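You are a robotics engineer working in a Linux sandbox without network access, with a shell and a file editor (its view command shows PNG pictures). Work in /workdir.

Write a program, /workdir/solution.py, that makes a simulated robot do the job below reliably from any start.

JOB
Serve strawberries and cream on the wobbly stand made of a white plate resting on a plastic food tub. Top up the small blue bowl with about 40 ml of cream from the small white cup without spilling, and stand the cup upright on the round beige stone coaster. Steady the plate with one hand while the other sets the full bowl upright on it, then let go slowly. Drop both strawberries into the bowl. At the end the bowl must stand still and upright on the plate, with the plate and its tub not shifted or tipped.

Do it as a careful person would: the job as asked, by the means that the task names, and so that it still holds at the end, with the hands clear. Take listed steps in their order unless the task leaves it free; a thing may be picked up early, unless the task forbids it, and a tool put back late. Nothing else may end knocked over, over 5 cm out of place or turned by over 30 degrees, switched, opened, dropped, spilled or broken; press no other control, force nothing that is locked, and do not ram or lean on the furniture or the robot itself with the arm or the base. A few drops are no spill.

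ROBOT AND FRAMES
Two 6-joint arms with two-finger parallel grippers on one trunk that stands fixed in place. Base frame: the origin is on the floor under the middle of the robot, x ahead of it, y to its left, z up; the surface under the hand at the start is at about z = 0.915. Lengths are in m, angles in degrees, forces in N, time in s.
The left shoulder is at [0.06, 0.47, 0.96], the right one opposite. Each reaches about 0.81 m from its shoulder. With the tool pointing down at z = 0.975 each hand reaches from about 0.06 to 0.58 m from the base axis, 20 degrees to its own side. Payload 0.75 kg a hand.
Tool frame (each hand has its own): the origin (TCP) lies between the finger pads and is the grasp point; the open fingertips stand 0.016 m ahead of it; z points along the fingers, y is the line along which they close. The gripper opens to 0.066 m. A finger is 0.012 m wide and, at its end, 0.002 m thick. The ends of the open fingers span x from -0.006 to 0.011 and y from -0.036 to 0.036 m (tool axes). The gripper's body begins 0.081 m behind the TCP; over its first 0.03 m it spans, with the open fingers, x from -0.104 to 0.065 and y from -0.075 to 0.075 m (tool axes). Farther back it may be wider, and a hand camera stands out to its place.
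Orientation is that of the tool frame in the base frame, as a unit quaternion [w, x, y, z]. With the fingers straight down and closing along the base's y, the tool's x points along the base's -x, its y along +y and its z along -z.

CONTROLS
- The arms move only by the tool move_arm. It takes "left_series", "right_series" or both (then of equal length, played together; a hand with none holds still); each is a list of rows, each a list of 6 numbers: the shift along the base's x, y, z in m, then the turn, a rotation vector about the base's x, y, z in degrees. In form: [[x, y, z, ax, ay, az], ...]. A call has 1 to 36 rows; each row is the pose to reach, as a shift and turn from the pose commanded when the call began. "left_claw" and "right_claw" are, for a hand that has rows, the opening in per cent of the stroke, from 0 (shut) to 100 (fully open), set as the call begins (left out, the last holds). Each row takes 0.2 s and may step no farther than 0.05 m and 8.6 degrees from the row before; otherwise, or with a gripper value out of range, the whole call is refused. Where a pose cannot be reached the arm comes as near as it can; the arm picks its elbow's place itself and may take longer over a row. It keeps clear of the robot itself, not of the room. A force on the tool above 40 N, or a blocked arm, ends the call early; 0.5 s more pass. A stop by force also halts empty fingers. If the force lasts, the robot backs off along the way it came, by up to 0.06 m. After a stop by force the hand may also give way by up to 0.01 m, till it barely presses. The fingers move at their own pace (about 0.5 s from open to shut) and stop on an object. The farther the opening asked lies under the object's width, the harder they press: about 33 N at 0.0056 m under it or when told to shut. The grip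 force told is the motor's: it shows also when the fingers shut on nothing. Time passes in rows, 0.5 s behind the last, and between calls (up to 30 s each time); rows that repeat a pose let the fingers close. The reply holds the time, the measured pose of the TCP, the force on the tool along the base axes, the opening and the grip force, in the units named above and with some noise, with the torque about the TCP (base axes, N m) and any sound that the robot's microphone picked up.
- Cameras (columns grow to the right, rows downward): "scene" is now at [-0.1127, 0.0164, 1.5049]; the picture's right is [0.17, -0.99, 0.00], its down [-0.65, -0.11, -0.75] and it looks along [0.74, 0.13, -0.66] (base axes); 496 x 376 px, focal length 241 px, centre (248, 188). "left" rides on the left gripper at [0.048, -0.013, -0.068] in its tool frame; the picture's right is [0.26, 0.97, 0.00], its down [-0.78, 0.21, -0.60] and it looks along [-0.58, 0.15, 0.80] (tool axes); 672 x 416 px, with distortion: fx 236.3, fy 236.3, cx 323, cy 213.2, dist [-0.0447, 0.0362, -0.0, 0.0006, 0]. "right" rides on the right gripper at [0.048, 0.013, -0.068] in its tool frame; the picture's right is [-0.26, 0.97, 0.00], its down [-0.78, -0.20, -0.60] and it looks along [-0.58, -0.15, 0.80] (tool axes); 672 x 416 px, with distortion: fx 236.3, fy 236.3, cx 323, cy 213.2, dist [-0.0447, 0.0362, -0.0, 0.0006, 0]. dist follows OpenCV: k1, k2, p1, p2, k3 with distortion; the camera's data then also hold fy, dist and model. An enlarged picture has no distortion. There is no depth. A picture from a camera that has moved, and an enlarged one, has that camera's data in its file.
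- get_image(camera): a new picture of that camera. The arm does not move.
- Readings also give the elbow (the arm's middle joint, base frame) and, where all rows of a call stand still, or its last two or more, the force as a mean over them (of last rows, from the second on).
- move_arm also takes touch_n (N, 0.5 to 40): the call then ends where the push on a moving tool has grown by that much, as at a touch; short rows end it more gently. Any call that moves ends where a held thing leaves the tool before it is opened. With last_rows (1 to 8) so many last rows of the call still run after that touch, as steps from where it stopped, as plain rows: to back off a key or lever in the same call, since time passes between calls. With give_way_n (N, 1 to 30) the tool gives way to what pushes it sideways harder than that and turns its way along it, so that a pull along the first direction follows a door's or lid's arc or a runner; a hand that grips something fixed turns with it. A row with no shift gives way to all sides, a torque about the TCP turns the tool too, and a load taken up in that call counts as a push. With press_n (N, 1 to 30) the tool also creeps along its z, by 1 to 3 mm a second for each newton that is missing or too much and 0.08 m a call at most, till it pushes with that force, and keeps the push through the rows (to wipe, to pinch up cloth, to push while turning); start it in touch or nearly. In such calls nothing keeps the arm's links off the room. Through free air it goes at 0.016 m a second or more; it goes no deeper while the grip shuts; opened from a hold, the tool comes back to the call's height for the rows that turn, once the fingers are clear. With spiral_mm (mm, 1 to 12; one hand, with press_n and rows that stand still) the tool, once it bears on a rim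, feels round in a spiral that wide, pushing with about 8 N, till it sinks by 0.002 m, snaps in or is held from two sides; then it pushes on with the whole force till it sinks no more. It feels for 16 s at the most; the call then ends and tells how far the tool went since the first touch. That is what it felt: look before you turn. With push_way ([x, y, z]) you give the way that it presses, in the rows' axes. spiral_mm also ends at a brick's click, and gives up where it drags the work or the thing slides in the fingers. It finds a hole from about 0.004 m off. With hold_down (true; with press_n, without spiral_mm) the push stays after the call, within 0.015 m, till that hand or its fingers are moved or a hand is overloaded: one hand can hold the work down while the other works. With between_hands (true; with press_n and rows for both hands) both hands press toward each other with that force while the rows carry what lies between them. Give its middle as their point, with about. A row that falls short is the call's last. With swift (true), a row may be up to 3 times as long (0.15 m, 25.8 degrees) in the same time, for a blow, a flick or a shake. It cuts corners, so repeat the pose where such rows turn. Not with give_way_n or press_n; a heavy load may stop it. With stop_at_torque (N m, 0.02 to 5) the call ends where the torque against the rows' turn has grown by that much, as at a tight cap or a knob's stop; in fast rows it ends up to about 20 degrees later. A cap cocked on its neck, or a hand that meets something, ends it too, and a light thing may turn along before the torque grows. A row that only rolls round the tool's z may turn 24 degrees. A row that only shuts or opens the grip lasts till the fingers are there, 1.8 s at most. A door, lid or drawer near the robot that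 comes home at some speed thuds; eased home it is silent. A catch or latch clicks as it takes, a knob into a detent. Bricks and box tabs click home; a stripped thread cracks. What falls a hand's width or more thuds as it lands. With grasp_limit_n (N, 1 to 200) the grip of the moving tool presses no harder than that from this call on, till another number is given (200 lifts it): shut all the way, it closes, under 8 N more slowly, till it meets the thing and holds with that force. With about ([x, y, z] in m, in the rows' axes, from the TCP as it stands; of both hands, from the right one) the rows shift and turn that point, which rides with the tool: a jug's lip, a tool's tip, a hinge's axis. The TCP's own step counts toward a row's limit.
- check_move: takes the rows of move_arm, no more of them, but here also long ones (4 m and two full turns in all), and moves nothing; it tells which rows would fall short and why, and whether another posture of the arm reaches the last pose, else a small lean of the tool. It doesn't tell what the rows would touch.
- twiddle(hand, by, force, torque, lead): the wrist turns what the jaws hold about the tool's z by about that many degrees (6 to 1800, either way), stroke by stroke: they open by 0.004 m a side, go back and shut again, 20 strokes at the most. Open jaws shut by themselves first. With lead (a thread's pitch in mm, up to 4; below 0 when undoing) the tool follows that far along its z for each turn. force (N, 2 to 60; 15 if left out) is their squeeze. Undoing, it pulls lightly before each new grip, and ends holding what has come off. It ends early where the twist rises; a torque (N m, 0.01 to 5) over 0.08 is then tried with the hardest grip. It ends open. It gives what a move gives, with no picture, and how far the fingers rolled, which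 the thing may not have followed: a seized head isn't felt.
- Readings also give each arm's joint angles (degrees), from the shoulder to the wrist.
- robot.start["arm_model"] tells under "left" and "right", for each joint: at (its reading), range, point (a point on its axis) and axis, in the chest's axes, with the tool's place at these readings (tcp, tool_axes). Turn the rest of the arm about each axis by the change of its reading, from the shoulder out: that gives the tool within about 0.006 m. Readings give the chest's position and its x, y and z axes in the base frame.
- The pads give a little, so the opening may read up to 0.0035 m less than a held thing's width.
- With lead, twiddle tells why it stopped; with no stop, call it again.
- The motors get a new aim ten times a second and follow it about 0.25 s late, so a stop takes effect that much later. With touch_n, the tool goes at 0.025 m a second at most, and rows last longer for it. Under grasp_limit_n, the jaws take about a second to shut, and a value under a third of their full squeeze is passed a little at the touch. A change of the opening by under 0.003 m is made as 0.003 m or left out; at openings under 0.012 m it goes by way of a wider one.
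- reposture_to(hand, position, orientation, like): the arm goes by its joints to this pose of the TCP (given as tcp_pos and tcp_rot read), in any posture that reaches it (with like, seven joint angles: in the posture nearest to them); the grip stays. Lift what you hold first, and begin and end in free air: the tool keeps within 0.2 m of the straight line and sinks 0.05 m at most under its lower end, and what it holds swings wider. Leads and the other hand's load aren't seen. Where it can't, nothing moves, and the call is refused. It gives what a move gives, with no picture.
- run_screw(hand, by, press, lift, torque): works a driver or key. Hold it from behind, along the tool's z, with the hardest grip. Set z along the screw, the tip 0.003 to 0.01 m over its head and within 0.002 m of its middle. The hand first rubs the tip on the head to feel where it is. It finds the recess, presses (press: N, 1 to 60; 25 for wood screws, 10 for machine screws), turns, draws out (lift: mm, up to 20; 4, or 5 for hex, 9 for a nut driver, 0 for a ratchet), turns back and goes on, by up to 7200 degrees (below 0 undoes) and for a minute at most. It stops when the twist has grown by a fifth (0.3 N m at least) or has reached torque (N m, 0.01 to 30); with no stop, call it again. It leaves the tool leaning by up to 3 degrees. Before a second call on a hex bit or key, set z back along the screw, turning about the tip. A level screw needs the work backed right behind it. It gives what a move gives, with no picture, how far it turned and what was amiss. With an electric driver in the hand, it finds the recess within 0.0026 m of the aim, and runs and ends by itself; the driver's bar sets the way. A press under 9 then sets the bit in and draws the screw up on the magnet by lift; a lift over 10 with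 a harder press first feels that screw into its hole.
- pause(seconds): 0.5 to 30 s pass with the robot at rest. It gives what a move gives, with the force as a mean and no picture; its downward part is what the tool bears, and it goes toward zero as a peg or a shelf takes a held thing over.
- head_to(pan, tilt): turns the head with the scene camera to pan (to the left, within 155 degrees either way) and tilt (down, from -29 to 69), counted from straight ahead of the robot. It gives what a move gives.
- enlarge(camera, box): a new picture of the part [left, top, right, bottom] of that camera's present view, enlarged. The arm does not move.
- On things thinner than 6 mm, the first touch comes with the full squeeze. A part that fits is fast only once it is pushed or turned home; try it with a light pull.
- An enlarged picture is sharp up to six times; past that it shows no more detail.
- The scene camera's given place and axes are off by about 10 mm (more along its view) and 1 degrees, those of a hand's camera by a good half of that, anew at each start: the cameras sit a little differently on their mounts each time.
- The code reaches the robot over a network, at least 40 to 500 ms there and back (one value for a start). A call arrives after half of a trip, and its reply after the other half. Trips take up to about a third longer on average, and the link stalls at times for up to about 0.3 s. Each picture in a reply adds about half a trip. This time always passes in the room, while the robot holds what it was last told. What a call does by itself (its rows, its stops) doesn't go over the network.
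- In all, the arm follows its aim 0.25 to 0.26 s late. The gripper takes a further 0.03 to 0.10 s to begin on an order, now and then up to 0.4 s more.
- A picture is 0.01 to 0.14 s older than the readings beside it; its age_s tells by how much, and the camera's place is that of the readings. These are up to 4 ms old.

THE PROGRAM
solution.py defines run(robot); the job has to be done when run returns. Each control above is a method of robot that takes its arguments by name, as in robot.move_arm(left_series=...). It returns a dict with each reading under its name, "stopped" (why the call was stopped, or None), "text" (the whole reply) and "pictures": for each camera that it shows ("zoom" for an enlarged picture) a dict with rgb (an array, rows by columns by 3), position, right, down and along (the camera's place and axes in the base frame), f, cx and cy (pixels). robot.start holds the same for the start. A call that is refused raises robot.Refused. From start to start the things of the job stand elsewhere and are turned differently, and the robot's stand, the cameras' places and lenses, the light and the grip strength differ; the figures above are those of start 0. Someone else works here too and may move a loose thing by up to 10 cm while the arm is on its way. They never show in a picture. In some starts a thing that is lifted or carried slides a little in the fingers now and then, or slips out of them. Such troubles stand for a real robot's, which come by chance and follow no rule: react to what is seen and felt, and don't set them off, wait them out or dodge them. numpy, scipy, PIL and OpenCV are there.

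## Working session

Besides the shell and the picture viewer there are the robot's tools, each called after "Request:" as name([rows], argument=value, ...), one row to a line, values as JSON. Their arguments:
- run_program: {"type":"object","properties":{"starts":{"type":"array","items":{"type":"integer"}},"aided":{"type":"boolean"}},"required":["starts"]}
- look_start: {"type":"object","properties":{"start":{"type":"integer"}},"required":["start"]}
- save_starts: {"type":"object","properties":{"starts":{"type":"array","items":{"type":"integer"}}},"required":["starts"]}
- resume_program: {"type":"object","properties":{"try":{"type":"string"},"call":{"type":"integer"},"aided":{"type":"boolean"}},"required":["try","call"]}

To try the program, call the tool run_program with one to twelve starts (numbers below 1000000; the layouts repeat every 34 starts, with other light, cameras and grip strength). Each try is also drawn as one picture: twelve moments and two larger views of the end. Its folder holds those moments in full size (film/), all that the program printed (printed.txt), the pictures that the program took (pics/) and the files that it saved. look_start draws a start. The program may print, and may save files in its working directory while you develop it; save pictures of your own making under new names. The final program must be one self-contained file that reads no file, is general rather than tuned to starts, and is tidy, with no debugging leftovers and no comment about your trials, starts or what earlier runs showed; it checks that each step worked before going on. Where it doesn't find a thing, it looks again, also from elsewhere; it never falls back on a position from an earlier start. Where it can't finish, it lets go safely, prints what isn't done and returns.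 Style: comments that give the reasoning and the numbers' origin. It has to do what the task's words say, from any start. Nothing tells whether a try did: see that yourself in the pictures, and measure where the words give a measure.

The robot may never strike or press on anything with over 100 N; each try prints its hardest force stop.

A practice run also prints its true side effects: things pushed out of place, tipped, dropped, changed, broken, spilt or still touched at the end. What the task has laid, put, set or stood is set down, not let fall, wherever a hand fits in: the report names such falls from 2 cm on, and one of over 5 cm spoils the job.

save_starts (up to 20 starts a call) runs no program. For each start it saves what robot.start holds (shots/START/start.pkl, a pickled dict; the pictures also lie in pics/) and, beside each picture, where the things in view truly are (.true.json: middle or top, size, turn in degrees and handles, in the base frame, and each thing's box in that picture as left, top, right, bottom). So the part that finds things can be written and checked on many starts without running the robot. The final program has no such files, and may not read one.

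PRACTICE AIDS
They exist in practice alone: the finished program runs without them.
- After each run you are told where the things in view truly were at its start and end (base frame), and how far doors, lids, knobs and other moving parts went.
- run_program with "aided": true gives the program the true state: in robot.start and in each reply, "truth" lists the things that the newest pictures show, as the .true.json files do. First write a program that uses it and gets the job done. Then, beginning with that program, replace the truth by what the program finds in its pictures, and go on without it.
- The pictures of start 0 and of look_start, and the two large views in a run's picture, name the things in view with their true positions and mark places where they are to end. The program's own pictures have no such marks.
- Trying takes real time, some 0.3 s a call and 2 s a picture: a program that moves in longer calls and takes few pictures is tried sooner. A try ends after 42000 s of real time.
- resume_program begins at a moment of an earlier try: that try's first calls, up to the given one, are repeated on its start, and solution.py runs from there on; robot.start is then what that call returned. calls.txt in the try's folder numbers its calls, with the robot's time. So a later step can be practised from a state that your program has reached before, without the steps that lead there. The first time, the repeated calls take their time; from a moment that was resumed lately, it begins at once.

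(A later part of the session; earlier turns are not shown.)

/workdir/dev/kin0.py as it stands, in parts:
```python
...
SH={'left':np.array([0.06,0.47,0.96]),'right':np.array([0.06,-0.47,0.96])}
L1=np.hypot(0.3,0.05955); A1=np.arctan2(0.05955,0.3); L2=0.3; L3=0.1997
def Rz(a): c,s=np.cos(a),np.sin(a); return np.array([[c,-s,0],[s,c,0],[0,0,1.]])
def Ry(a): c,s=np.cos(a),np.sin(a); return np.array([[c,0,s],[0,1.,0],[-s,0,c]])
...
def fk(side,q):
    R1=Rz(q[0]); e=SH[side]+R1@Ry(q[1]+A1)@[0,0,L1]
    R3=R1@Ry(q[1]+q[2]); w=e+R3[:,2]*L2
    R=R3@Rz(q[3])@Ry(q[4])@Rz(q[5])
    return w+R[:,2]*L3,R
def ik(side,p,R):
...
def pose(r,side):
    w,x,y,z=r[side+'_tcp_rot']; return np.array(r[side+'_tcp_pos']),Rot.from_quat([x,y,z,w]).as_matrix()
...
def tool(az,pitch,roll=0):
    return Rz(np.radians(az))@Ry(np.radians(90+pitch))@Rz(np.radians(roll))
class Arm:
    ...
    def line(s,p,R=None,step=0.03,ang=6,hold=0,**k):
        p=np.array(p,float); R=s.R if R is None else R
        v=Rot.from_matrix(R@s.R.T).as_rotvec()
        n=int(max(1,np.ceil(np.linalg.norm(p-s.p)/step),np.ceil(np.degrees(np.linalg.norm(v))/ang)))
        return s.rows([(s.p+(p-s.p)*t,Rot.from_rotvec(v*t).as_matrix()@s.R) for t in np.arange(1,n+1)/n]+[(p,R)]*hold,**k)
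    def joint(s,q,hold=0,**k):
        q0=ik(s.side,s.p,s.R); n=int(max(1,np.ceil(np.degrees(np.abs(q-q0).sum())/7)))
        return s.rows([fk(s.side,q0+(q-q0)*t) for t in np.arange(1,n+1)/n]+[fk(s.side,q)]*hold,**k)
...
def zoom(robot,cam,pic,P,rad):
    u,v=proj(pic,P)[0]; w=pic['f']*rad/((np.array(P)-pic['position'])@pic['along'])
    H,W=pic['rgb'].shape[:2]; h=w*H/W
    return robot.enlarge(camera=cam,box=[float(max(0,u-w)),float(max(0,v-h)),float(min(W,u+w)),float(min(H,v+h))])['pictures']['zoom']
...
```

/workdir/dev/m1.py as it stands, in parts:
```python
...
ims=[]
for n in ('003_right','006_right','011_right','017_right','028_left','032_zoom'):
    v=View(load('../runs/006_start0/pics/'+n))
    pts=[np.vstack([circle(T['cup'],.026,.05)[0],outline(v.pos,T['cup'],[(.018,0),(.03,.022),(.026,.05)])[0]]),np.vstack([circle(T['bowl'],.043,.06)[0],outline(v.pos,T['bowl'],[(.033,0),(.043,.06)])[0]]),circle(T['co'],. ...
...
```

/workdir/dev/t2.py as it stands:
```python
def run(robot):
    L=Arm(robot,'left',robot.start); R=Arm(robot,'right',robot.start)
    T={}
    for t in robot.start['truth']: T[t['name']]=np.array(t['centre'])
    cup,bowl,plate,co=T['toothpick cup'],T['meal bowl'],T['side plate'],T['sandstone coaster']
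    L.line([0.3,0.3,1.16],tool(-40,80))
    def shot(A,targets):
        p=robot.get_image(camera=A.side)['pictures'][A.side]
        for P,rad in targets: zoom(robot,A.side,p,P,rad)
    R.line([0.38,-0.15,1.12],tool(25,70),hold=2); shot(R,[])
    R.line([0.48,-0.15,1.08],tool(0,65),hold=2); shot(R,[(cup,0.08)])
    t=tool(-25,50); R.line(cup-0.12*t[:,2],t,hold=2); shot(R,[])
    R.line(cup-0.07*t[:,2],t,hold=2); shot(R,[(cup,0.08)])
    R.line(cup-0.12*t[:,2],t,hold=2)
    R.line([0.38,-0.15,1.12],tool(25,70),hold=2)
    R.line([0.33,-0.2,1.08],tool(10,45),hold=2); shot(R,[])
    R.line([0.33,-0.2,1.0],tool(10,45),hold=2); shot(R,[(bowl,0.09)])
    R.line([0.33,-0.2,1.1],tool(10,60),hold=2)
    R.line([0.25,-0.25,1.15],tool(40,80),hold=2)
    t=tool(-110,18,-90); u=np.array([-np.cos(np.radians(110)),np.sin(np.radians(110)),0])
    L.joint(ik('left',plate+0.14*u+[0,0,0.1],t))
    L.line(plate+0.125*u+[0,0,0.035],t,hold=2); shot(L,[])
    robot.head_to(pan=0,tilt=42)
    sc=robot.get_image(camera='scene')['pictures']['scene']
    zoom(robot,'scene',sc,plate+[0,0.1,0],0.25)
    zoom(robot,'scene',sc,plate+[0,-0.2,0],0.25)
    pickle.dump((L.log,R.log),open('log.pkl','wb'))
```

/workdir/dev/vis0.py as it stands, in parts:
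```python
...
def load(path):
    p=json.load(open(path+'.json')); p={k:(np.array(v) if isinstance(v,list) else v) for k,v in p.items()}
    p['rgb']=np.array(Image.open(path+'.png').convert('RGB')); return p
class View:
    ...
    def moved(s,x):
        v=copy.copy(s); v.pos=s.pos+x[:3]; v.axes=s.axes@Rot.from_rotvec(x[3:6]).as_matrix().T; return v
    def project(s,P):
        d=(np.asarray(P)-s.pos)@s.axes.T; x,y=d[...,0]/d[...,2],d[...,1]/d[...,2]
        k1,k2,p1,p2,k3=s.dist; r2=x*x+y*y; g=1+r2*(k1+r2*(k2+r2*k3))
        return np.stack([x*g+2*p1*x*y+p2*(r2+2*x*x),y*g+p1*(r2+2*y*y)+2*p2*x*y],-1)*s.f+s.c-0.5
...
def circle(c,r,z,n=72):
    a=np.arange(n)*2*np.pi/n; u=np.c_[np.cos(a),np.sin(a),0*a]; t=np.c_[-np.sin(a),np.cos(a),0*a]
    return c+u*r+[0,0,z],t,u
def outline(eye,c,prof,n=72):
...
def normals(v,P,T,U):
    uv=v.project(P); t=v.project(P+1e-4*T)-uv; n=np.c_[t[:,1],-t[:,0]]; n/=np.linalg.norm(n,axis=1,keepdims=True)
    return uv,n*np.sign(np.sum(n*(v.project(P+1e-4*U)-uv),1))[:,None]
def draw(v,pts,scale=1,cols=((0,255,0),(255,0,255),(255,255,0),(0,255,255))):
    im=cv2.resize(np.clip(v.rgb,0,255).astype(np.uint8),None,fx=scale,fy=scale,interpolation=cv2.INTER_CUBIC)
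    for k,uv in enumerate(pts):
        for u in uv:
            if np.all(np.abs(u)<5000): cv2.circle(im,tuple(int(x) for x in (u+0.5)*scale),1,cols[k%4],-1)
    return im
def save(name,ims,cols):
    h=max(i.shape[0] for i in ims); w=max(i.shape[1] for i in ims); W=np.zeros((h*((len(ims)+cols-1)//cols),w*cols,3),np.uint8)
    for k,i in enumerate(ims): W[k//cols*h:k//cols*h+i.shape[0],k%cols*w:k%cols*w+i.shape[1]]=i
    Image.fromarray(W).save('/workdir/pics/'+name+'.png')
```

View /workdir/pics/a.png

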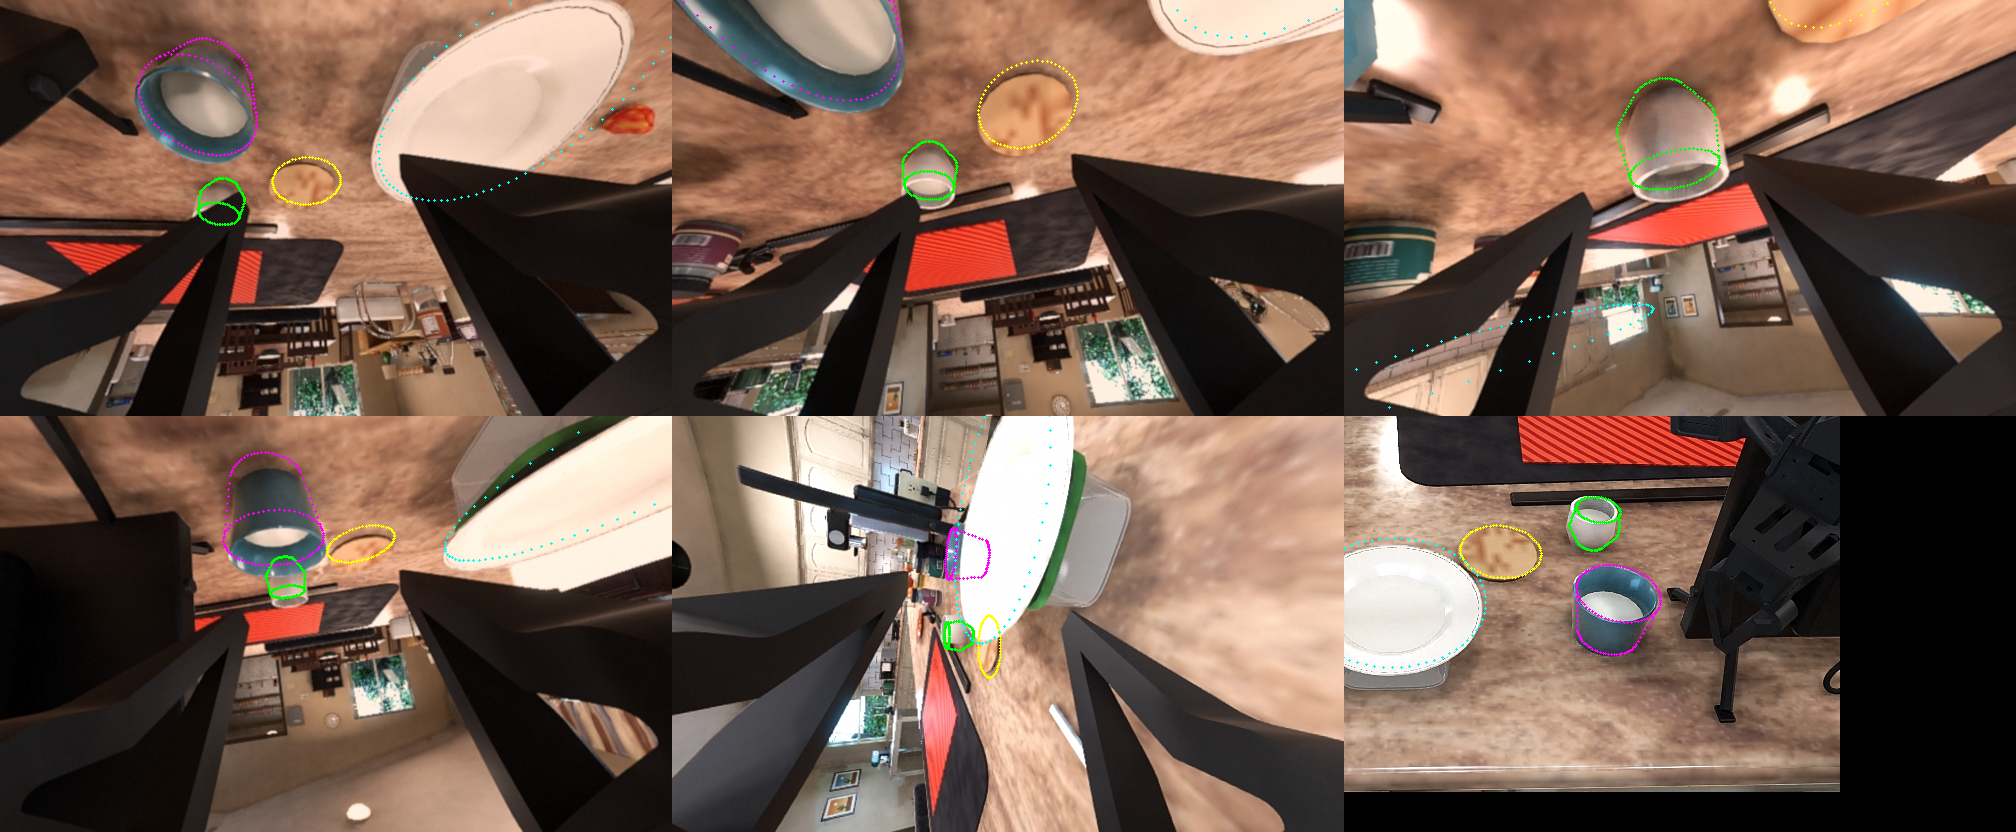

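```bash
cd /workdir/dev && cat >> vis0.py <<'E'
def feats(v,sig=0.8):
    L=np.log(ndi.gaussian_filter(v.rgb,(sig,sig,0))+12)
    return dict(lum=L.mean(2),teal=L[...,2]*.5+L[...,1]*.5-L[...,0],blue=L[...,2],warm=L[...,0]+.5*L[...,1]-1.5*L[...,2],dark=ndi.minimum_filter(v.rgb.max(2),5)<60)
def samp(img,uv,order=1): return ndi.map_coordinates(img,[uv[...,1],uv[...,0]],order=order,mode='nearest')
def edges(F,key,uv,n,L,thr=0.01):
    t=np.arange(-L-1,L+1.01,0.5); tn=np.c_[-n[:,1],n[:,0]]
    pr=sum(samp(F[key],uv[:,None]+n[:,None]*t[None,:,None]+k*tn[:,None]) for k in(-1,0,1))/3
    g=(pr[:,:-2]-pr[:,2:]); t=t[1:-1]
    pk=np.zeros_like(g,bool); pk[:,1:-1]=(g[:,1:-1]>=g[:,:-2])&(g[:,1:-1]>g[:,2:])
    sc=np.where(pk,np.sqrt(np.maximum(g,0))*np.exp(-0.5*(t/(0.8*L))**2),0); i=np.clip(sc.argmax(1),1,len(t)-2); r=np.arange(len(g))
    a,b,c=g[r,i-1],g[r,i],g[r,i+1]; d=t[i]+0.5*np.clip(0.5*(a-c)/np.minimum(a-2*b+c,-1e-9),-1,1)
    H,W=F[key].shape; q=uv+n*d[:,None]
    ok=(sc.max(1)>0)&(b>thr)&(uv[:,0]>3)&(uv[:,0]<W-4)&(uv[:,1]>3)&(uv[:,1]<H-4)&~(samp(F['dark'].astype(float),q,0)>0)
    return d,ok,b
E
cat > m2.py <<'E'
from vis0 import *
from scipy.optimize import least_squares
np.set_printoptions(precision=1,suppress=True,linewidth=200)
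T0=dict(cup=np.array([0.597,-0.238,0.915]),bowl=np.array([0.44,-0.226,0.915]),co=np.array([0.57,-0.12,0.915]),plate=np.array([0.41,0.01,0.978]))
T3=dict(T0,cup=np.array([0.561,-0.246,0.915]),bowl=np.array([0.424,-0.156,0.915]))
names='cupRo cupRi cupR0 cupR1 cupZ1 bowlR bowlR0 coR plateR plateZ'.split()
s0=np.array([.0262,.0232,.018,.03,.022,.043,.033,.0495,.092,.019])
def model(v,T,s,objs):
    o=[]
    if 'cup' in objs:
        o.append(('cup','lum',*circle(T['cup'],s[0],.05))); p,t,u=circle(T['cup'],s[1],.05); o.append(('cup','lum',p,t,-u))
        o.append(('cup','teal',*outline(v.pos,T['cup'],[(s[2],0),(s[3],s[4]),(s[0],.05)])))
    if 'bowl' in objs:
        p,t,u=circle(T['bowl'],s[5],.06); e=v.pos-T['bowl']; m=u@e<s[6]+(s[5]-s[6])/.06*e[2]; o.append(('bowl','teal',p[m],t[m],u[m]))
        o.append(('bowl','teal',*outline(v.pos,T['bowl'],[(s[6],0),(s[5],.06)])))
    if 'co' in objs: o.append(('co','lum',*circle(T['co'],s[7],.007)))
    if 'plate' in objs: o.append(('plate','blue',*circle(T['plate'],s[8],s[9],120)))
    return o
R6='../runs/006_start0/pics/';R3='../runs/003_start3/pics/'
groups=[([(R6+'003_right','bowl co plate')],T0,[0,.04,.0]),([(R6+'006_right','cup bowl co plate'),(R6+'007_zoom','cup co')],T0,None),([(R6+'011_right','cup co'),(R6+'012_zoom','cup')],T0,None),([(R6+'017_right','bowl co plate')],T0,None),
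 ([(R6+'032_zoom','cup bowl co plate'),(R6+'031_zoom','co plate')],T0,None),([(R3+'004_zoom','cup bowl co plate'),(R3+'005_zoom','cup bowl co'),(R3+'006_zoom','bowl co plate')],T3,None)]
G=[]
for vs,T,_ in groups:
    V=[(View(load(n)),o.split()) for n,o in vs]; V=[(v,o,feats(v)) for v,o in V]
    # coarse rotation search
    v,o,F=V[0]; best=(-1,None); mod=model(v,T,s0,o); rg=np.radians(np.arange(-5,5.01,0.4)) if v.f[0]<300 else np.radians(np.arange(-2,2.01,0.15))
    for a in rg:
        for b in rg:
            x=np.r_[0,0,0,a*v.axes[0]+b*v.axes[1]]; w=v.moved(x); sc=0
            for _,k,P,Tn,U in mod:
                uv,n=normals(w,P,Tn,U); sc+=np.clip(samp(F[k],uv-2.5*n)-samp(F[k],uv+2.5*n),-.1,.2).sum()
            if sc>best[0]: best=(sc,x)
    G.append([V,T,best[1]])
s=s0.copy()
for it,L in enumerate([14,10,8,6,4,3,3,2,2,2]):
    obs=[]
    for gi,(V,T,x) in enumerate(G):
        for v,o,F in V:
            w=v.moved(x)
            for mi,(nm,k,P,Tn,U) in enumerate(model(w,T,s,o)):
                uv,n=normals(w,P,Tn,U); d,ok,b=edges(F,k,uv,n,L*(1.5 if v.f[0]>400 else 1))
                # shape derivative
                D=[]
                for j in range(len(s)):
                    s2=s.copy(); s2[j]+=1e-7; P2=model(w,T,s2,o)[mi][2]; D.append((P2-P)/1e-7 if P2.shape==P.shape else 0*P)
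                obs.append((gi,v,P[ok],np.array(D)[:,ok],(uv+n*d[:,None])[ok],n[ok]))
    def res(z):
        ds=z[-len(s):]*1e-3
        r=[np.sum((v.moved(z[6*gi:6*gi+6]*1e-3).project(P+np.tensordot(ds,D,1))-q)*n,1) for gi,v,P,D,q,n in obs]
        r=np.concatenate(r); c=max(0.5,L/4); r=np.sign(r)*c*np.sqrt(np.log1p((r/c)**2))
        return np.r_[r,np.concatenate([z[6*g:6*g+6]/[10,10,10,60,60,60] for g in range(len(G))]),(ds+s-s0)*1e3*(20 if it<4 else .5)]
    z=least_squares(res,np.r_[np.concatenate([g[2] for g in G])*1e3,0*s]).x
    for gi,g in enumerate(G): g[2]=z[6*gi:6*gi+6]*1e-3
    s=s+z[-len(s):]*1e-3
print(dict(zip(names,(s*1000).round(1).tolist())))
ims=[]
for V,T,x in G:
    print(x[:3]*1000,np.degrees(x[3:]))
    for v,o,F in V:
        w=v.moved(x); ims.append(draw(v,[w.project(m[2]) for m in model(w,T,s,o)]))
save('a',[ims[i] for i in (0,1,2,4,8,10)],3)
import pickle; pickle.dump([g[2] for g in G],open('m2.pkl','wb'))
E
python3 m2.py
```

```text
{'cupRo': 28.1, 'cupRi': 24.8, 'cupR0': 22.0, 'cupR1': 29.9, 'cupZ1': 19.5, 'bowlR': 43.7, 'bowlR0': 35.7, 'coR': 48.8, 'plateR': 92.0, 'plateZ': 17.6}
[-5.8 -0.1  0.2] [0.7 0.8 0.8]
[-3.9 -0.5 -0.9] [0.7 1.1 0.7]
[-2.8  0.2 -2.8] [ 0.6  1.4 -0.5]
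[-7.5  0.7 -2.8] [ 0.   1.3 -0.3]
[ 4.2 -3.7 11.8] [ 0.9  0.4 -0.7]
[ 10.6  -8.9 -12.4] [-0.4 -0.3 -1. ]
```

View /workdir/pics/a.png

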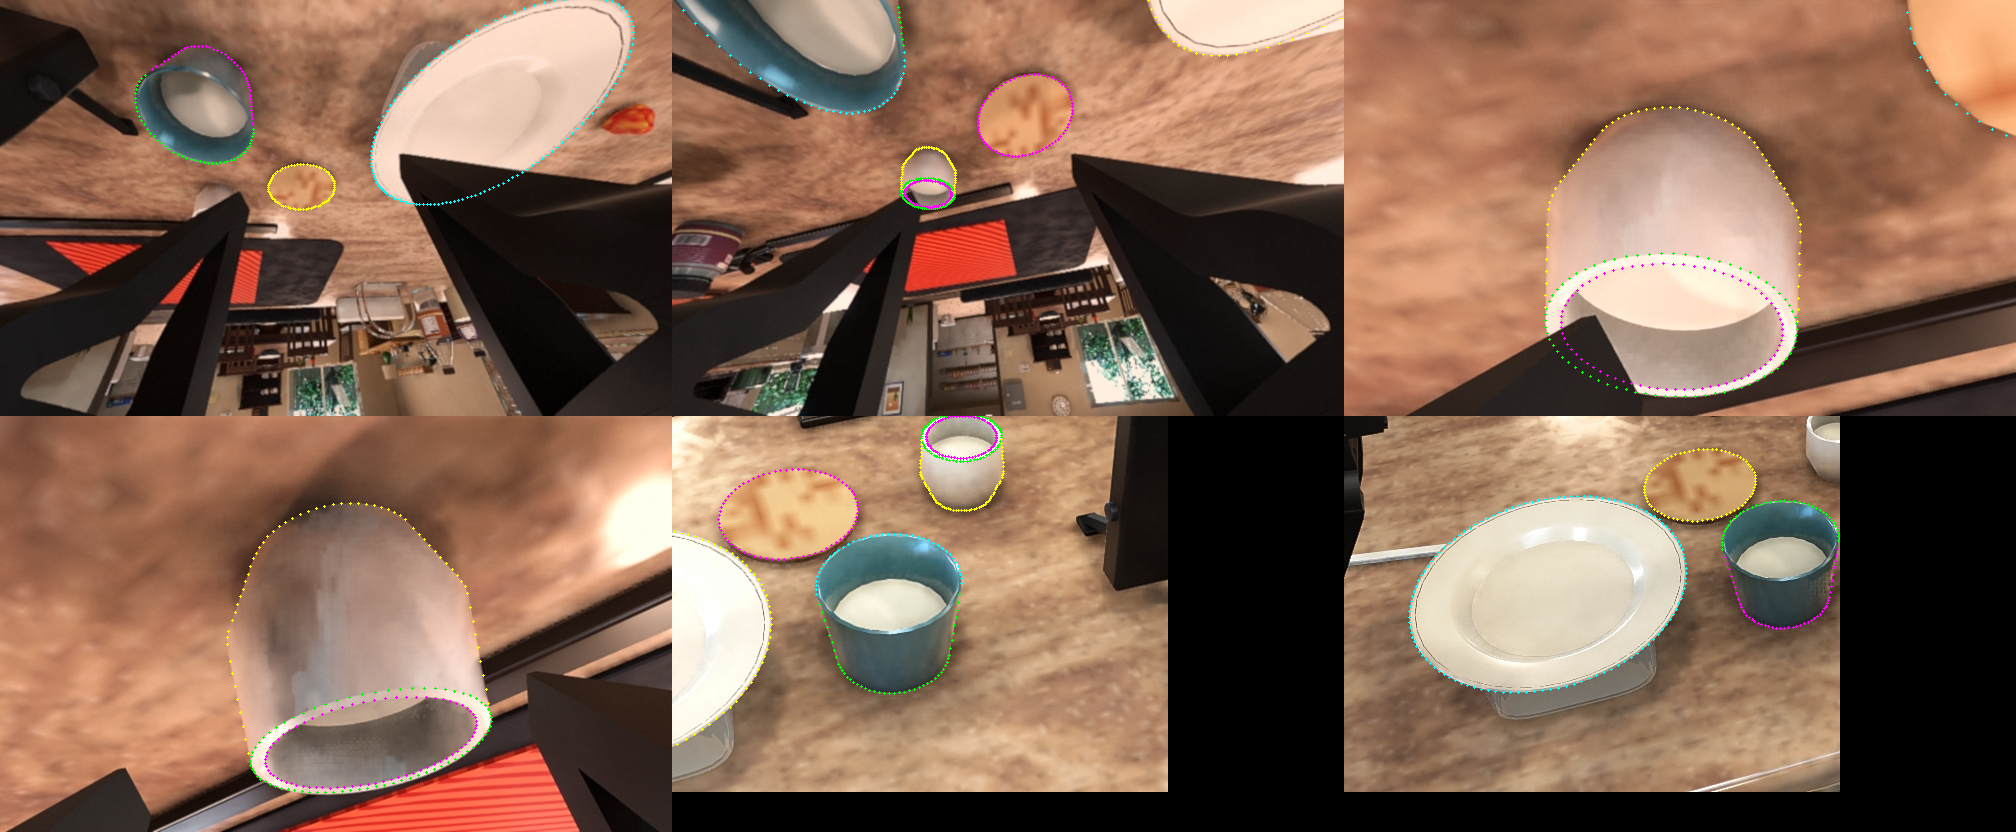

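```bash
cd /workdir/dev && cat > m3.py <<'E'
from vis0 import *
import pickle
np.set_printoptions(precision=3,suppress=True,linewidth=200)
X=pickle.load(open('m2.pkl','rb'))
R6='../runs/006_start0/pics/';R3='../runs/003_start3/pics/'
def box(lo,hi,n=25):
    c=np.array([[x,y,z] for x in(lo[0],hi[0]) for y in(lo[1],hi[1]) for z in(lo[2],hi[2])]); P=[]
    for i in range(8):
        for j in range(i):
            if bin(i^j).count('1')==1: P.append(np.linspace(c[i],c[j],n))
    return np.vstack(P)
B=[box([.398,-.875,.957],[.422,-.297,1.275]),box([.365,-.79,.975],[.40,-.38,1.14]),box([.315,-.345,.915],[.505,-.325,.93]),box([.27,-.75,.915],[.34,-.69,1.07])]
ims=[]
for n,x in ((R3+'008_zoom',X[5]),(R3+'003_zoom',X[5]),(R6+'032_zoom',X[4]),(R6+'017_right',X[3]),(R6+'028_left',np.zeros(6))):
    v=View(load(n)).moved(x); v.rgb=255*(v.rgb/255)**0.5
    ims.append(draw(v,[v.project(b) for b in B],scale=1.3 if 'zoom' in n else 1))
save('a',ims,3)
E
python3 m3.py
```

```text
(no output)
```

View /workdir/pics/a.png

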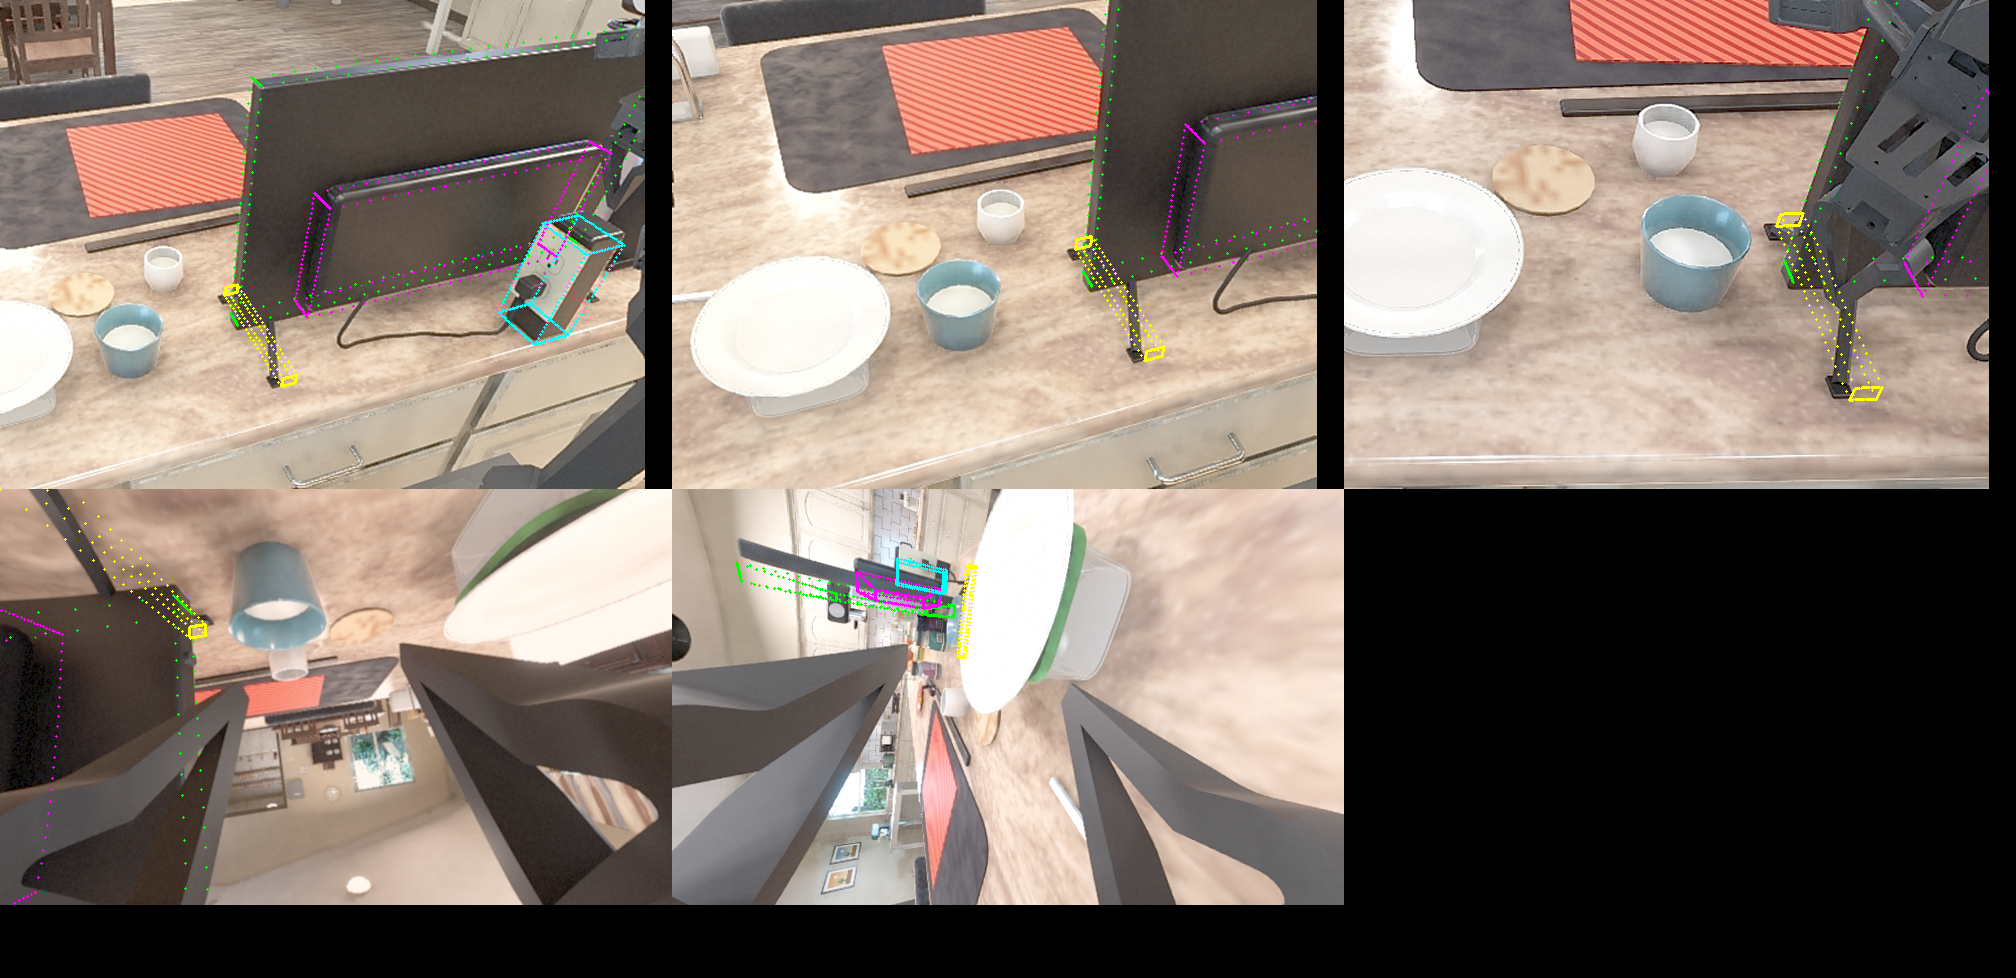

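```bash
cd /workdir/dev
cat > m4.py <<'E'
from vis0 import *
from kin0 import *
log=pickle.load(open('../runs/005_start2/log.pkl','rb'))
R5='../runs/005_start2/pics/'
def hand(w,side):
    S=[]
    for y in(-.052,-.026,0,.026,.052):
        for x in(-.012,.012): S.append([x,y,-.088,.02])
    S+=[[-.08,0,-.1,.03],[-.045,0,-.11,.022],[.048,-.013 if side=='left' else .013,-.068,.015],[0,0,-.12,.032],[0,0,-.16,.034],[0,0,-.2,.036]]
    for s in(-1,1):
        S+=[[.002,s*(w/2+.001),.011,.006],[.002,s*(w/2+.003),-.004,.009],[.0,s*(w/2+.007),-.022,.014],[-.012,s*(w/2+.012),-.045,.016],[.012,s*(w/2+.012),-.045,.016],[-.012,s*(w/2+.014),-.066,.018],[.012,s*(w/2+.014),-.066,.018]]
    return np.array(S)
def balls(side,q,w):
    p,R=fk(side,q); H=hand(w,side); H[:,:3]=p+H[:,:3]@R.T
    e=SH[side]+Rz(q[0])@Ry(q[1]+A1)@[0,0,L1]; wr=p-R[:,2]*L3
    A=[np.r_[e+(wr-e)*t,r] for t,r in((0,.055),(.15,.045),(.3,.03),(.42,.028),(.54,.028),(.66,.034),(.78,.038),(.89,.038))]
    A+=[np.r_[SH[side]+(e-SH[side])*t,.05] for t in(.3,.55,.8)]
    return np.vstack([H,A])
ims=[]
times=[float(l.split()[1]) for l in open('../runs/005_start2/calls.txt') if 'enlarge' in l]
for n,t in zip(('079','083','088','091'),times):
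    l=[l for l in log if l['r']['time']<=t][-1]
    v=View(load(R5+n+'_zoom')); v.rgb=255*(v.rgb/255)**0.5
    # shift so that strawberries agree
    im=draw(v,[v.project(np.array([[.37,.32,.933],[.4,.2,.933]])),v.project(circle(np.array([.41,-.04,.997]),.092,0)[0])],scale=1.6)
    for b in balls('left',ik('left',*pose(l['r'],'left')),.066):
        u=(v.project(b[:3])+.5)*1.6; r=1.6*v.f[0]*b[3]/np.linalg.norm(b[:3]-v.pos)
        cv2.circle(im,tuple(int(x) for x in u),int(r),(255,255,0),1)
    ims.append(im[:500])
save('a',ims,2)
E
python3 m4.py
```

```text
(no output)
```

View /workdir/pics/a.png

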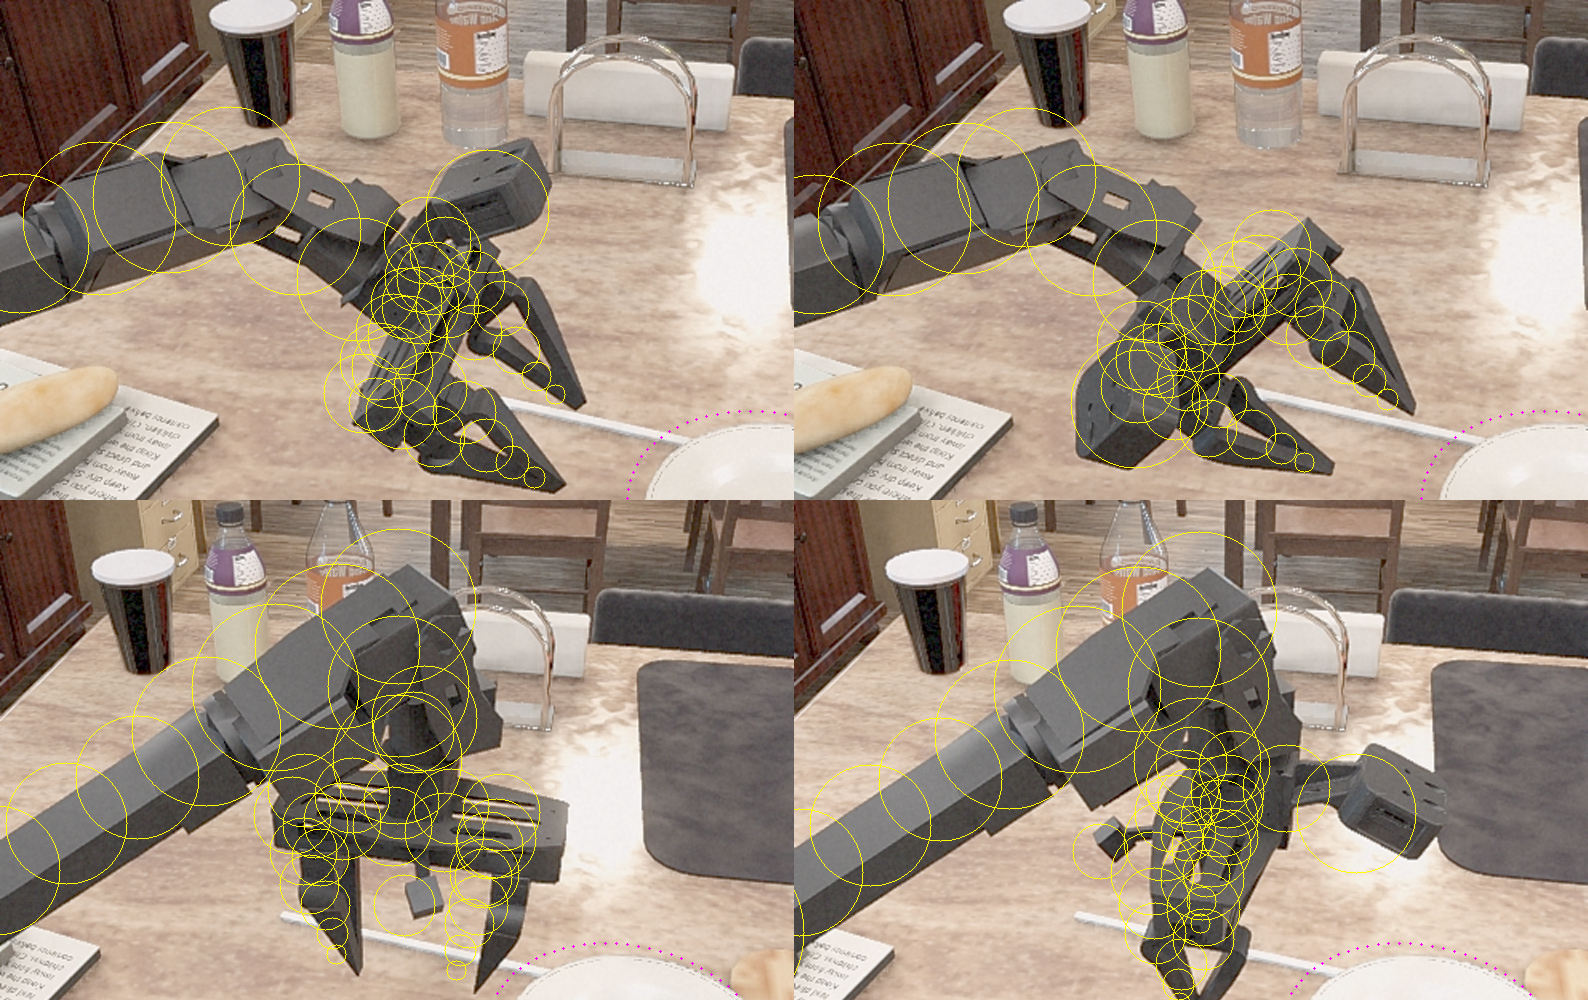

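```bash
cd /workdir/dev && cat > c1.py <<'E'
from vis0 import *
import os,pickle
np.set_printoptions(precision=2,suppress=True,linewidth=200)
tiles=[]
for s in sorted(int(x) for x in os.listdir('../shots')):
    st=pickle.load(open(f'../shots/{s}/start.pkl','rb')); v=View(st['pictures']['scene'])
    th={t['name']:t for t in json.load(open(f'../shots/{s}/pics/000_scene.true.json'))['things']}
    xs,ys=np.meshgrid(np.arange(.95,.2,-.004),np.arange(.6,-.7,-.004),indexing='ij')
    uv=v.project(np.stack([xs,ys,0*xs+.93],-1)).astype(np.float32)
    top=cv2.remap(v.rgb,uv[...,0],uv[...,1],cv2.INTER_LINEAR)
    L=np.log(top+10); m=(xs>.35)&(xs<.75)&(ys>-.3)&(ys<.4)&(top.max(2)>70); ref=np.median(L[m],0); L=L-ref
    o=f'{s:2d} f{v.f[0]:.0f} ref{np.exp(ref).round()-10}'
    for n,k in (('side plate','pl'),('toothpick cup','cup'),('sandstone coaster','co'),('meal bowl','bo'),('hulled strawberry','be')):
        if n in th and 'box' in th[n]:
            l,t,r,b=th[n]['box']; c=np.log(v.rgb[(2*t+b)//3:(t+2*b)//3+1,(2*l+r)//3:(l+2*r)//3+1].reshape(-1,3)+10)-ref
            if k=='bo': c=np.log(v.rgb[(t+3*b)//4:(t+7*b)//8+1,(2*l+r)//3:(l+2*r)//3+1].reshape(-1,3)+10)-ref
            c=np.median(c,0); o+=f' {k}{np.array([c.mean(),c[0]-c[2],c[1]-(c[0]+c[2])/2])}'
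    print(o)
    if len(tiles)<12:
        F=np.stack([L.mean(2)*250,(L[...,0]-L[...,2])*400,(L[...,1]-(L[...,0]+L[...,2])/2)*1200],-1)+128
        tiles+= [np.clip(top,0,255).astype(np.uint8)]+[np.repeat(np.clip(F[...,i:i+1],0,255),3,2).astype(np.uint8) for i in (1,2)]
save('a',tiles,6)
E
python3 c1.py
```

```text
 0 f241 ref[216. 182. 158.] pl[ 0.31 -0.29  0.02] cup[ 0.1  -0.27  0.02] co[0.05 0.11 0.05] bo[-0.81 -0.63  0.11] be[-0.51  1.04 -0.09]
 2 f254 ref[201. 162. 133.] pl[ 0.32 -0.34  0.01] cup[ 0.13 -0.27  0.  ] co[0.09 0.09 0.05] bo[-0.54 -0.54  0.09] be[-0.43  0.95 -0.06]
 3 f200 ref[221. 181. 147.] pl[ 0.32 -0.36  0.01] cup[ 0.23 -0.27  0.02] co[0.09 0.11 0.06] bo[-0.64 -0.55  0.08] be[-0.58  1.03 -0.16]
 4 f203 ref[212. 175. 143.] pl[ 0.31 -0.37  0.01] cup[ 0.1  -0.26 -0.01] co[0.07 0.1  0.05] bo[-0.59 -0.64  0.08] be[-0.56  1.04 -0.16]
 5 f189 ref[223. 176. 137.] pl[ 0.32 -0.39  0.01] cup[ 0.08 -0.22  0.  ] co[0.02 0.14 0.06] bo[-0.7 -0.5  0.1] be[-0.48  0.94 -0.04]
 6 f202 ref[210. 178. 155.] pl[ 0.33 -0.28  0.02] cup[-0.   -0.19  0.01] co[0.09 0.09 0.04] bo[-0.73 -0.66  0.1 ] be[-0.5   1.01 -0.16]
 7 f233 ref[178. 151. 131.] pl[ 0.35 -0.32  0.01] cup[ 0.11 -0.26  0.  ] co[0.06 0.13 0.03] bo[-0.61 -0.75  0.1 ] be[-0.41  0.91 -0.12]
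 8 f227 ref[240. 200. 172.] pl[ 0.22 -0.32  0.02] cup[ 0.05 -0.25 -0.01] co[0.04 0.09 0.06] bo[-0.84 -0.62  0.09] be[-0.43  0.9  -0.05]
 9 f247 ref[228. 183. 142.] pl[ 0.31 -0.4   0.01] cup[ 0.12 -0.25  0.  ] co[0.02 0.14 0.05] bo[-0.55 -0.74  0.09] be[-0.53  0.96 -0.23]
10 f194 ref[242. 198. 165.] pl[ 0.23 -0.34  0.02] cup[ 0.15 -0.27 -0.  ] co[0.06 0.02 0.07] bo[-0.48 -0.5   0.06] be[-0.44  0.9  -0.08]
11 f198 ref[213. 172. 141.] pl[ 0.35 -0.36  0.03] cup[ 0.08 -0.22  0.  ] co[0.07 0.13 0.06] bo[-0.61 -0.56  0.06] be[-0.45  0.94 -0.14]
12 f241 ref[240. 196. 154.] pl[ 0.25 -0.38  0.  ] cup[ 0.19 -0.28  0.01] co[ 0.1  -0.02  0.09] bo[-0.47 -0.52  0.09] be[-0.55  1.09 -0.08]
13 f238 ref[235. 190. 157.] pl[ 0.27 -0.38  0.01] cup[ 0.08 -0.22 -0.  ] co[0.01 0.11 0.05] bo[-0.52 -0.68  0.11] be[-0.51  1.01 -0.07]
14 f229 ref[196. 156. 124.] pl[ 0.36 -0.35  0.02] cup[ 0.18 -0.3   0.  ] co[0.09 0.1  0.05] bo[-0.64 -0.65  0.08] be[-0.52  1.05 -0.12]
15 f196 ref[204. 169. 142.] pl[ 0.3 -0.3  0. ] cup[ 0.15 -0.26  0.01] co[0.1  0.09 0.06] bo[-0.55 -0.67  0.11] be[-0.54  1.01 -0.08]
16 f200 ref[200. 170. 139.] pl[ 0.37 -0.34  0.02] cup[ 0.15 -0.26  0.01] co[0.04 0.18 0.05] bo[-0.6  -0.66  0.12] be[-0.46  1.02  0.01]
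17 f257 ref[231. 177. 141.] pl[ 0.31 -0.41  0.03] cup[ 0.13 -0.24  0.01] co[0.08 0.07 0.06] bo[-0.58 -0.56  0.08] be[-0.44  0.94 -0.02]
18 f201 ref[232. 189. 153.] pl[ 0.29 -0.39 -0.  ] cup[ 0.1  -0.23 -0.01] co[0.07 0.06 0.06] bo[-0.68 -0.63  0.08] be[-0.52  0.95 -0.08]
19 f255 ref[228. 191. 152.] pl[ 0.22 -0.39 -0.02] cup[ 0.16 -0.27 -0.  ] co[ 0.07 -0.01  0.07] bo[-0.43 -0.36  0.05] be[-0.53  1.04 -0.07]
22 f214 ref[208. 175. 146.] pl[ 0.34 -0.33  0.03] cup[ 0.04 -0.19 -0.  ] co[0.02 0.13 0.06] bo[-0.68 -0.66  0.07] be[-0.91  1.55 -0.1 ]
23 f242 ref[224. 184. 151.] pl[ 0.29 -0.35  0.01] cup[ 0.01 -0.23  0.01] co[0.01 0.13 0.05] bo[-0.82 -0.67  0.08] be[-0.58  1.06 -0.15]
25 f232 ref[220. 175. 139.] pl[ 0.33 -0.38  0.03] cup[ 0.09 -0.29 -0.  ] co[0.07 0.11 0.05] bo[-0.57 -0.86  0.11] be[-0.48  0.91 -0.06]
26 f207 ref[209. 174. 145.] pl[ 0.36 -0.32  0.01] cup[ 0.22 -0.26  0.01] co[0.09 0.11 0.05] bo[-0.5  -0.59  0.09] be[-0.41  0.92 -0.09]
28 f227 ref[219. 175. 142.] pl[ 0.31 -0.38  0.  ] cup[ 0.12 -0.25  0.  ] co[0.09 0.08 0.06] bo[-0.54 -0.61  0.11] be[-0.62  1.14 -0.13]
29 f236 ref[249. 207. 171.] pl[ 0.2  -0.36 -0.  ] cup[ 0.18 -0.3   0.02] co[0.05 0.01 0.09] bo[-0.61 -0.55  0.07] be[-0.5   0.98 -0.02]
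30 f185 ref[228. 169. 132.] pl[ 0.31 -0.38  0.04] cup[ 0.08 -0.27  0.01] co[0.06 0.1  0.06] bo[-0.58 -0.5   0.1 ] be[-0.51  0.88 -0.12]
31 f252 ref[215. 167. 128.] pl[ 0.35 -0.39  0.02] cup[ 0.21 -0.27 -0.  ] co[0.07 0.13 0.05] bo[-0.47 -0.51  0.09] be[-0.49  0.89 -0.18]
32 f220 ref[243. 205. 168.] pl[ 0.22 -0.35 -0.01] cup[ 0.1  -0.21 -0.01] co[0.07 0.   0.07] bo[-0.51 -0.42  0.03] be[-0.42  0.81 -0.11]
33 f249 ref[225. 188. 161.] pl[ 0.28 -0.32  0.01] cup[ 0.15 -0.26  0.02] co[0.07 0.1  0.05] bo[-0.54 -0.51  0.08] be[-0.4   0.9  -0.07]
34 f216 ref[212. 176. 144.] pl[ 0.35 -0.36  0.01] cup[ 0.15 -0.29  0.01] co[0.09 0.1  0.06] bo[-0.8  -0.66  0.08] be[-0.41  0.91 -0.09]
35 f202 ref[219. 176. 142.] pl[ 0.34 -0.37  0.02] cup[ 0.15 -0.24  0.  ] co[0.06 0.14 0.05] bo[-0.49 -0.68  0.08] be[-0.58  0.98 -0.19]
```

View /workdir/pics/a.png

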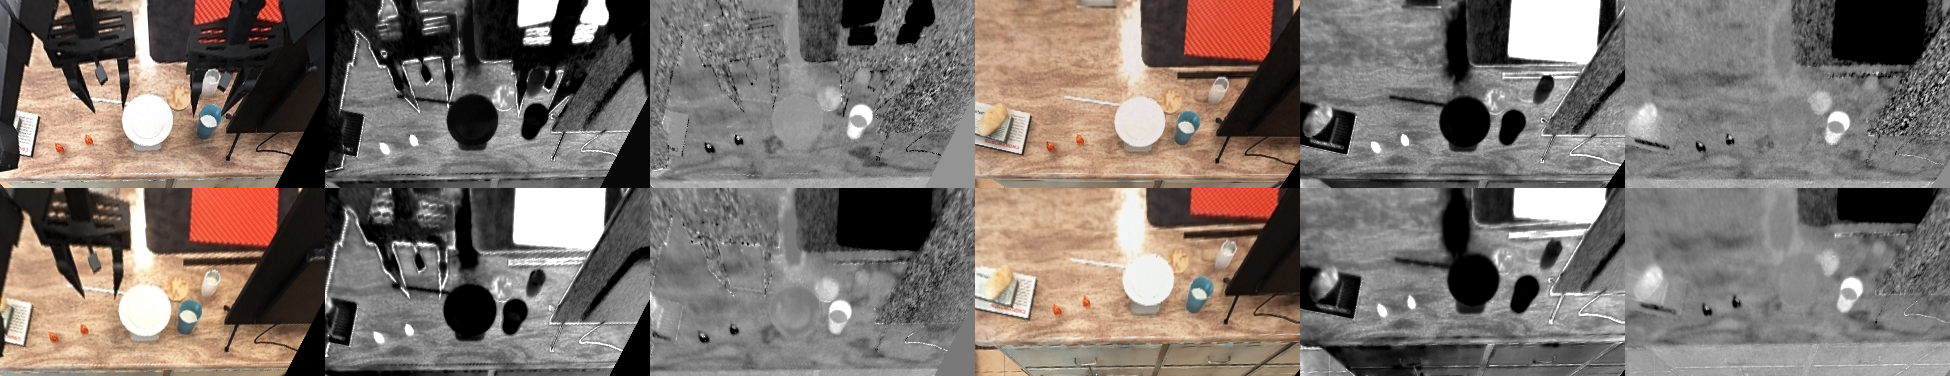

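```bash
cd /workdir/dev
cat > t3.py <<'E'
def run(robot):
    L=Arm(robot,'left',robot.start); R=Arm(robot,'right',robot.start)
    T={}
    for t in robot.start['truth']: T[t['name']]=np.array(t['centre'])
    plate=T['side plate']
    for A,az in((L,20),(R,-20)):
        q=ik(A.side,A.p,A.R); q1=np.radians([0,-37,106,0,111,0]); q1[0]=q[0]; q1[5]=q[5]
        A.joint(q1); q1[0]=np.radians(az); q1[5]=0; A.joint(q1)
    robot.head_to(pan=-8,tilt=42)
    sc=robot.get_image(camera='scene')['pictures']['scene']
    zoom(robot,'scene',sc,plate,0.11)
    zoom(robot,'scene',sc,plate+[0.05,-0.2,-0.03],0.24)
    L.joint(ik('left',[0.34,0.27,1.1],tool(-35,80)))
    R.joint(np.radians([45,-37,106,0,111,0])); R.joint(ik('right',[0.29,-0.18,1.13],tool(45,80)))
    for A in (L,R):
        for o in (100,50,15):
            A.line(A.p,hold=4,**{A.side+'_claw':o})
            p=robot.enlarge(camera=A.side,box=[183,120,463,293])['pictures']['zoom']
            print(A.side,A.r[A.side+'_gripper_width'])
    b=plate+[-0.01,0.24,-0.055]; az=np.degrees(np.arctan2(b[1]-.47,b[0]-.06)); t=tool(az,50)
    L.line(b-0.13*t[:,2],t,left_claw=100); L.line(b-0.05*t[:,2],t,hold=2)
    robot.enlarge(camera='left',box=[183,80,463,253])
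    pickle.dump((L.log,R.log),open('log.pkl','wb'))
E
cat kin0.py t3.py > ../solution.py
```

```text
(no output)
```

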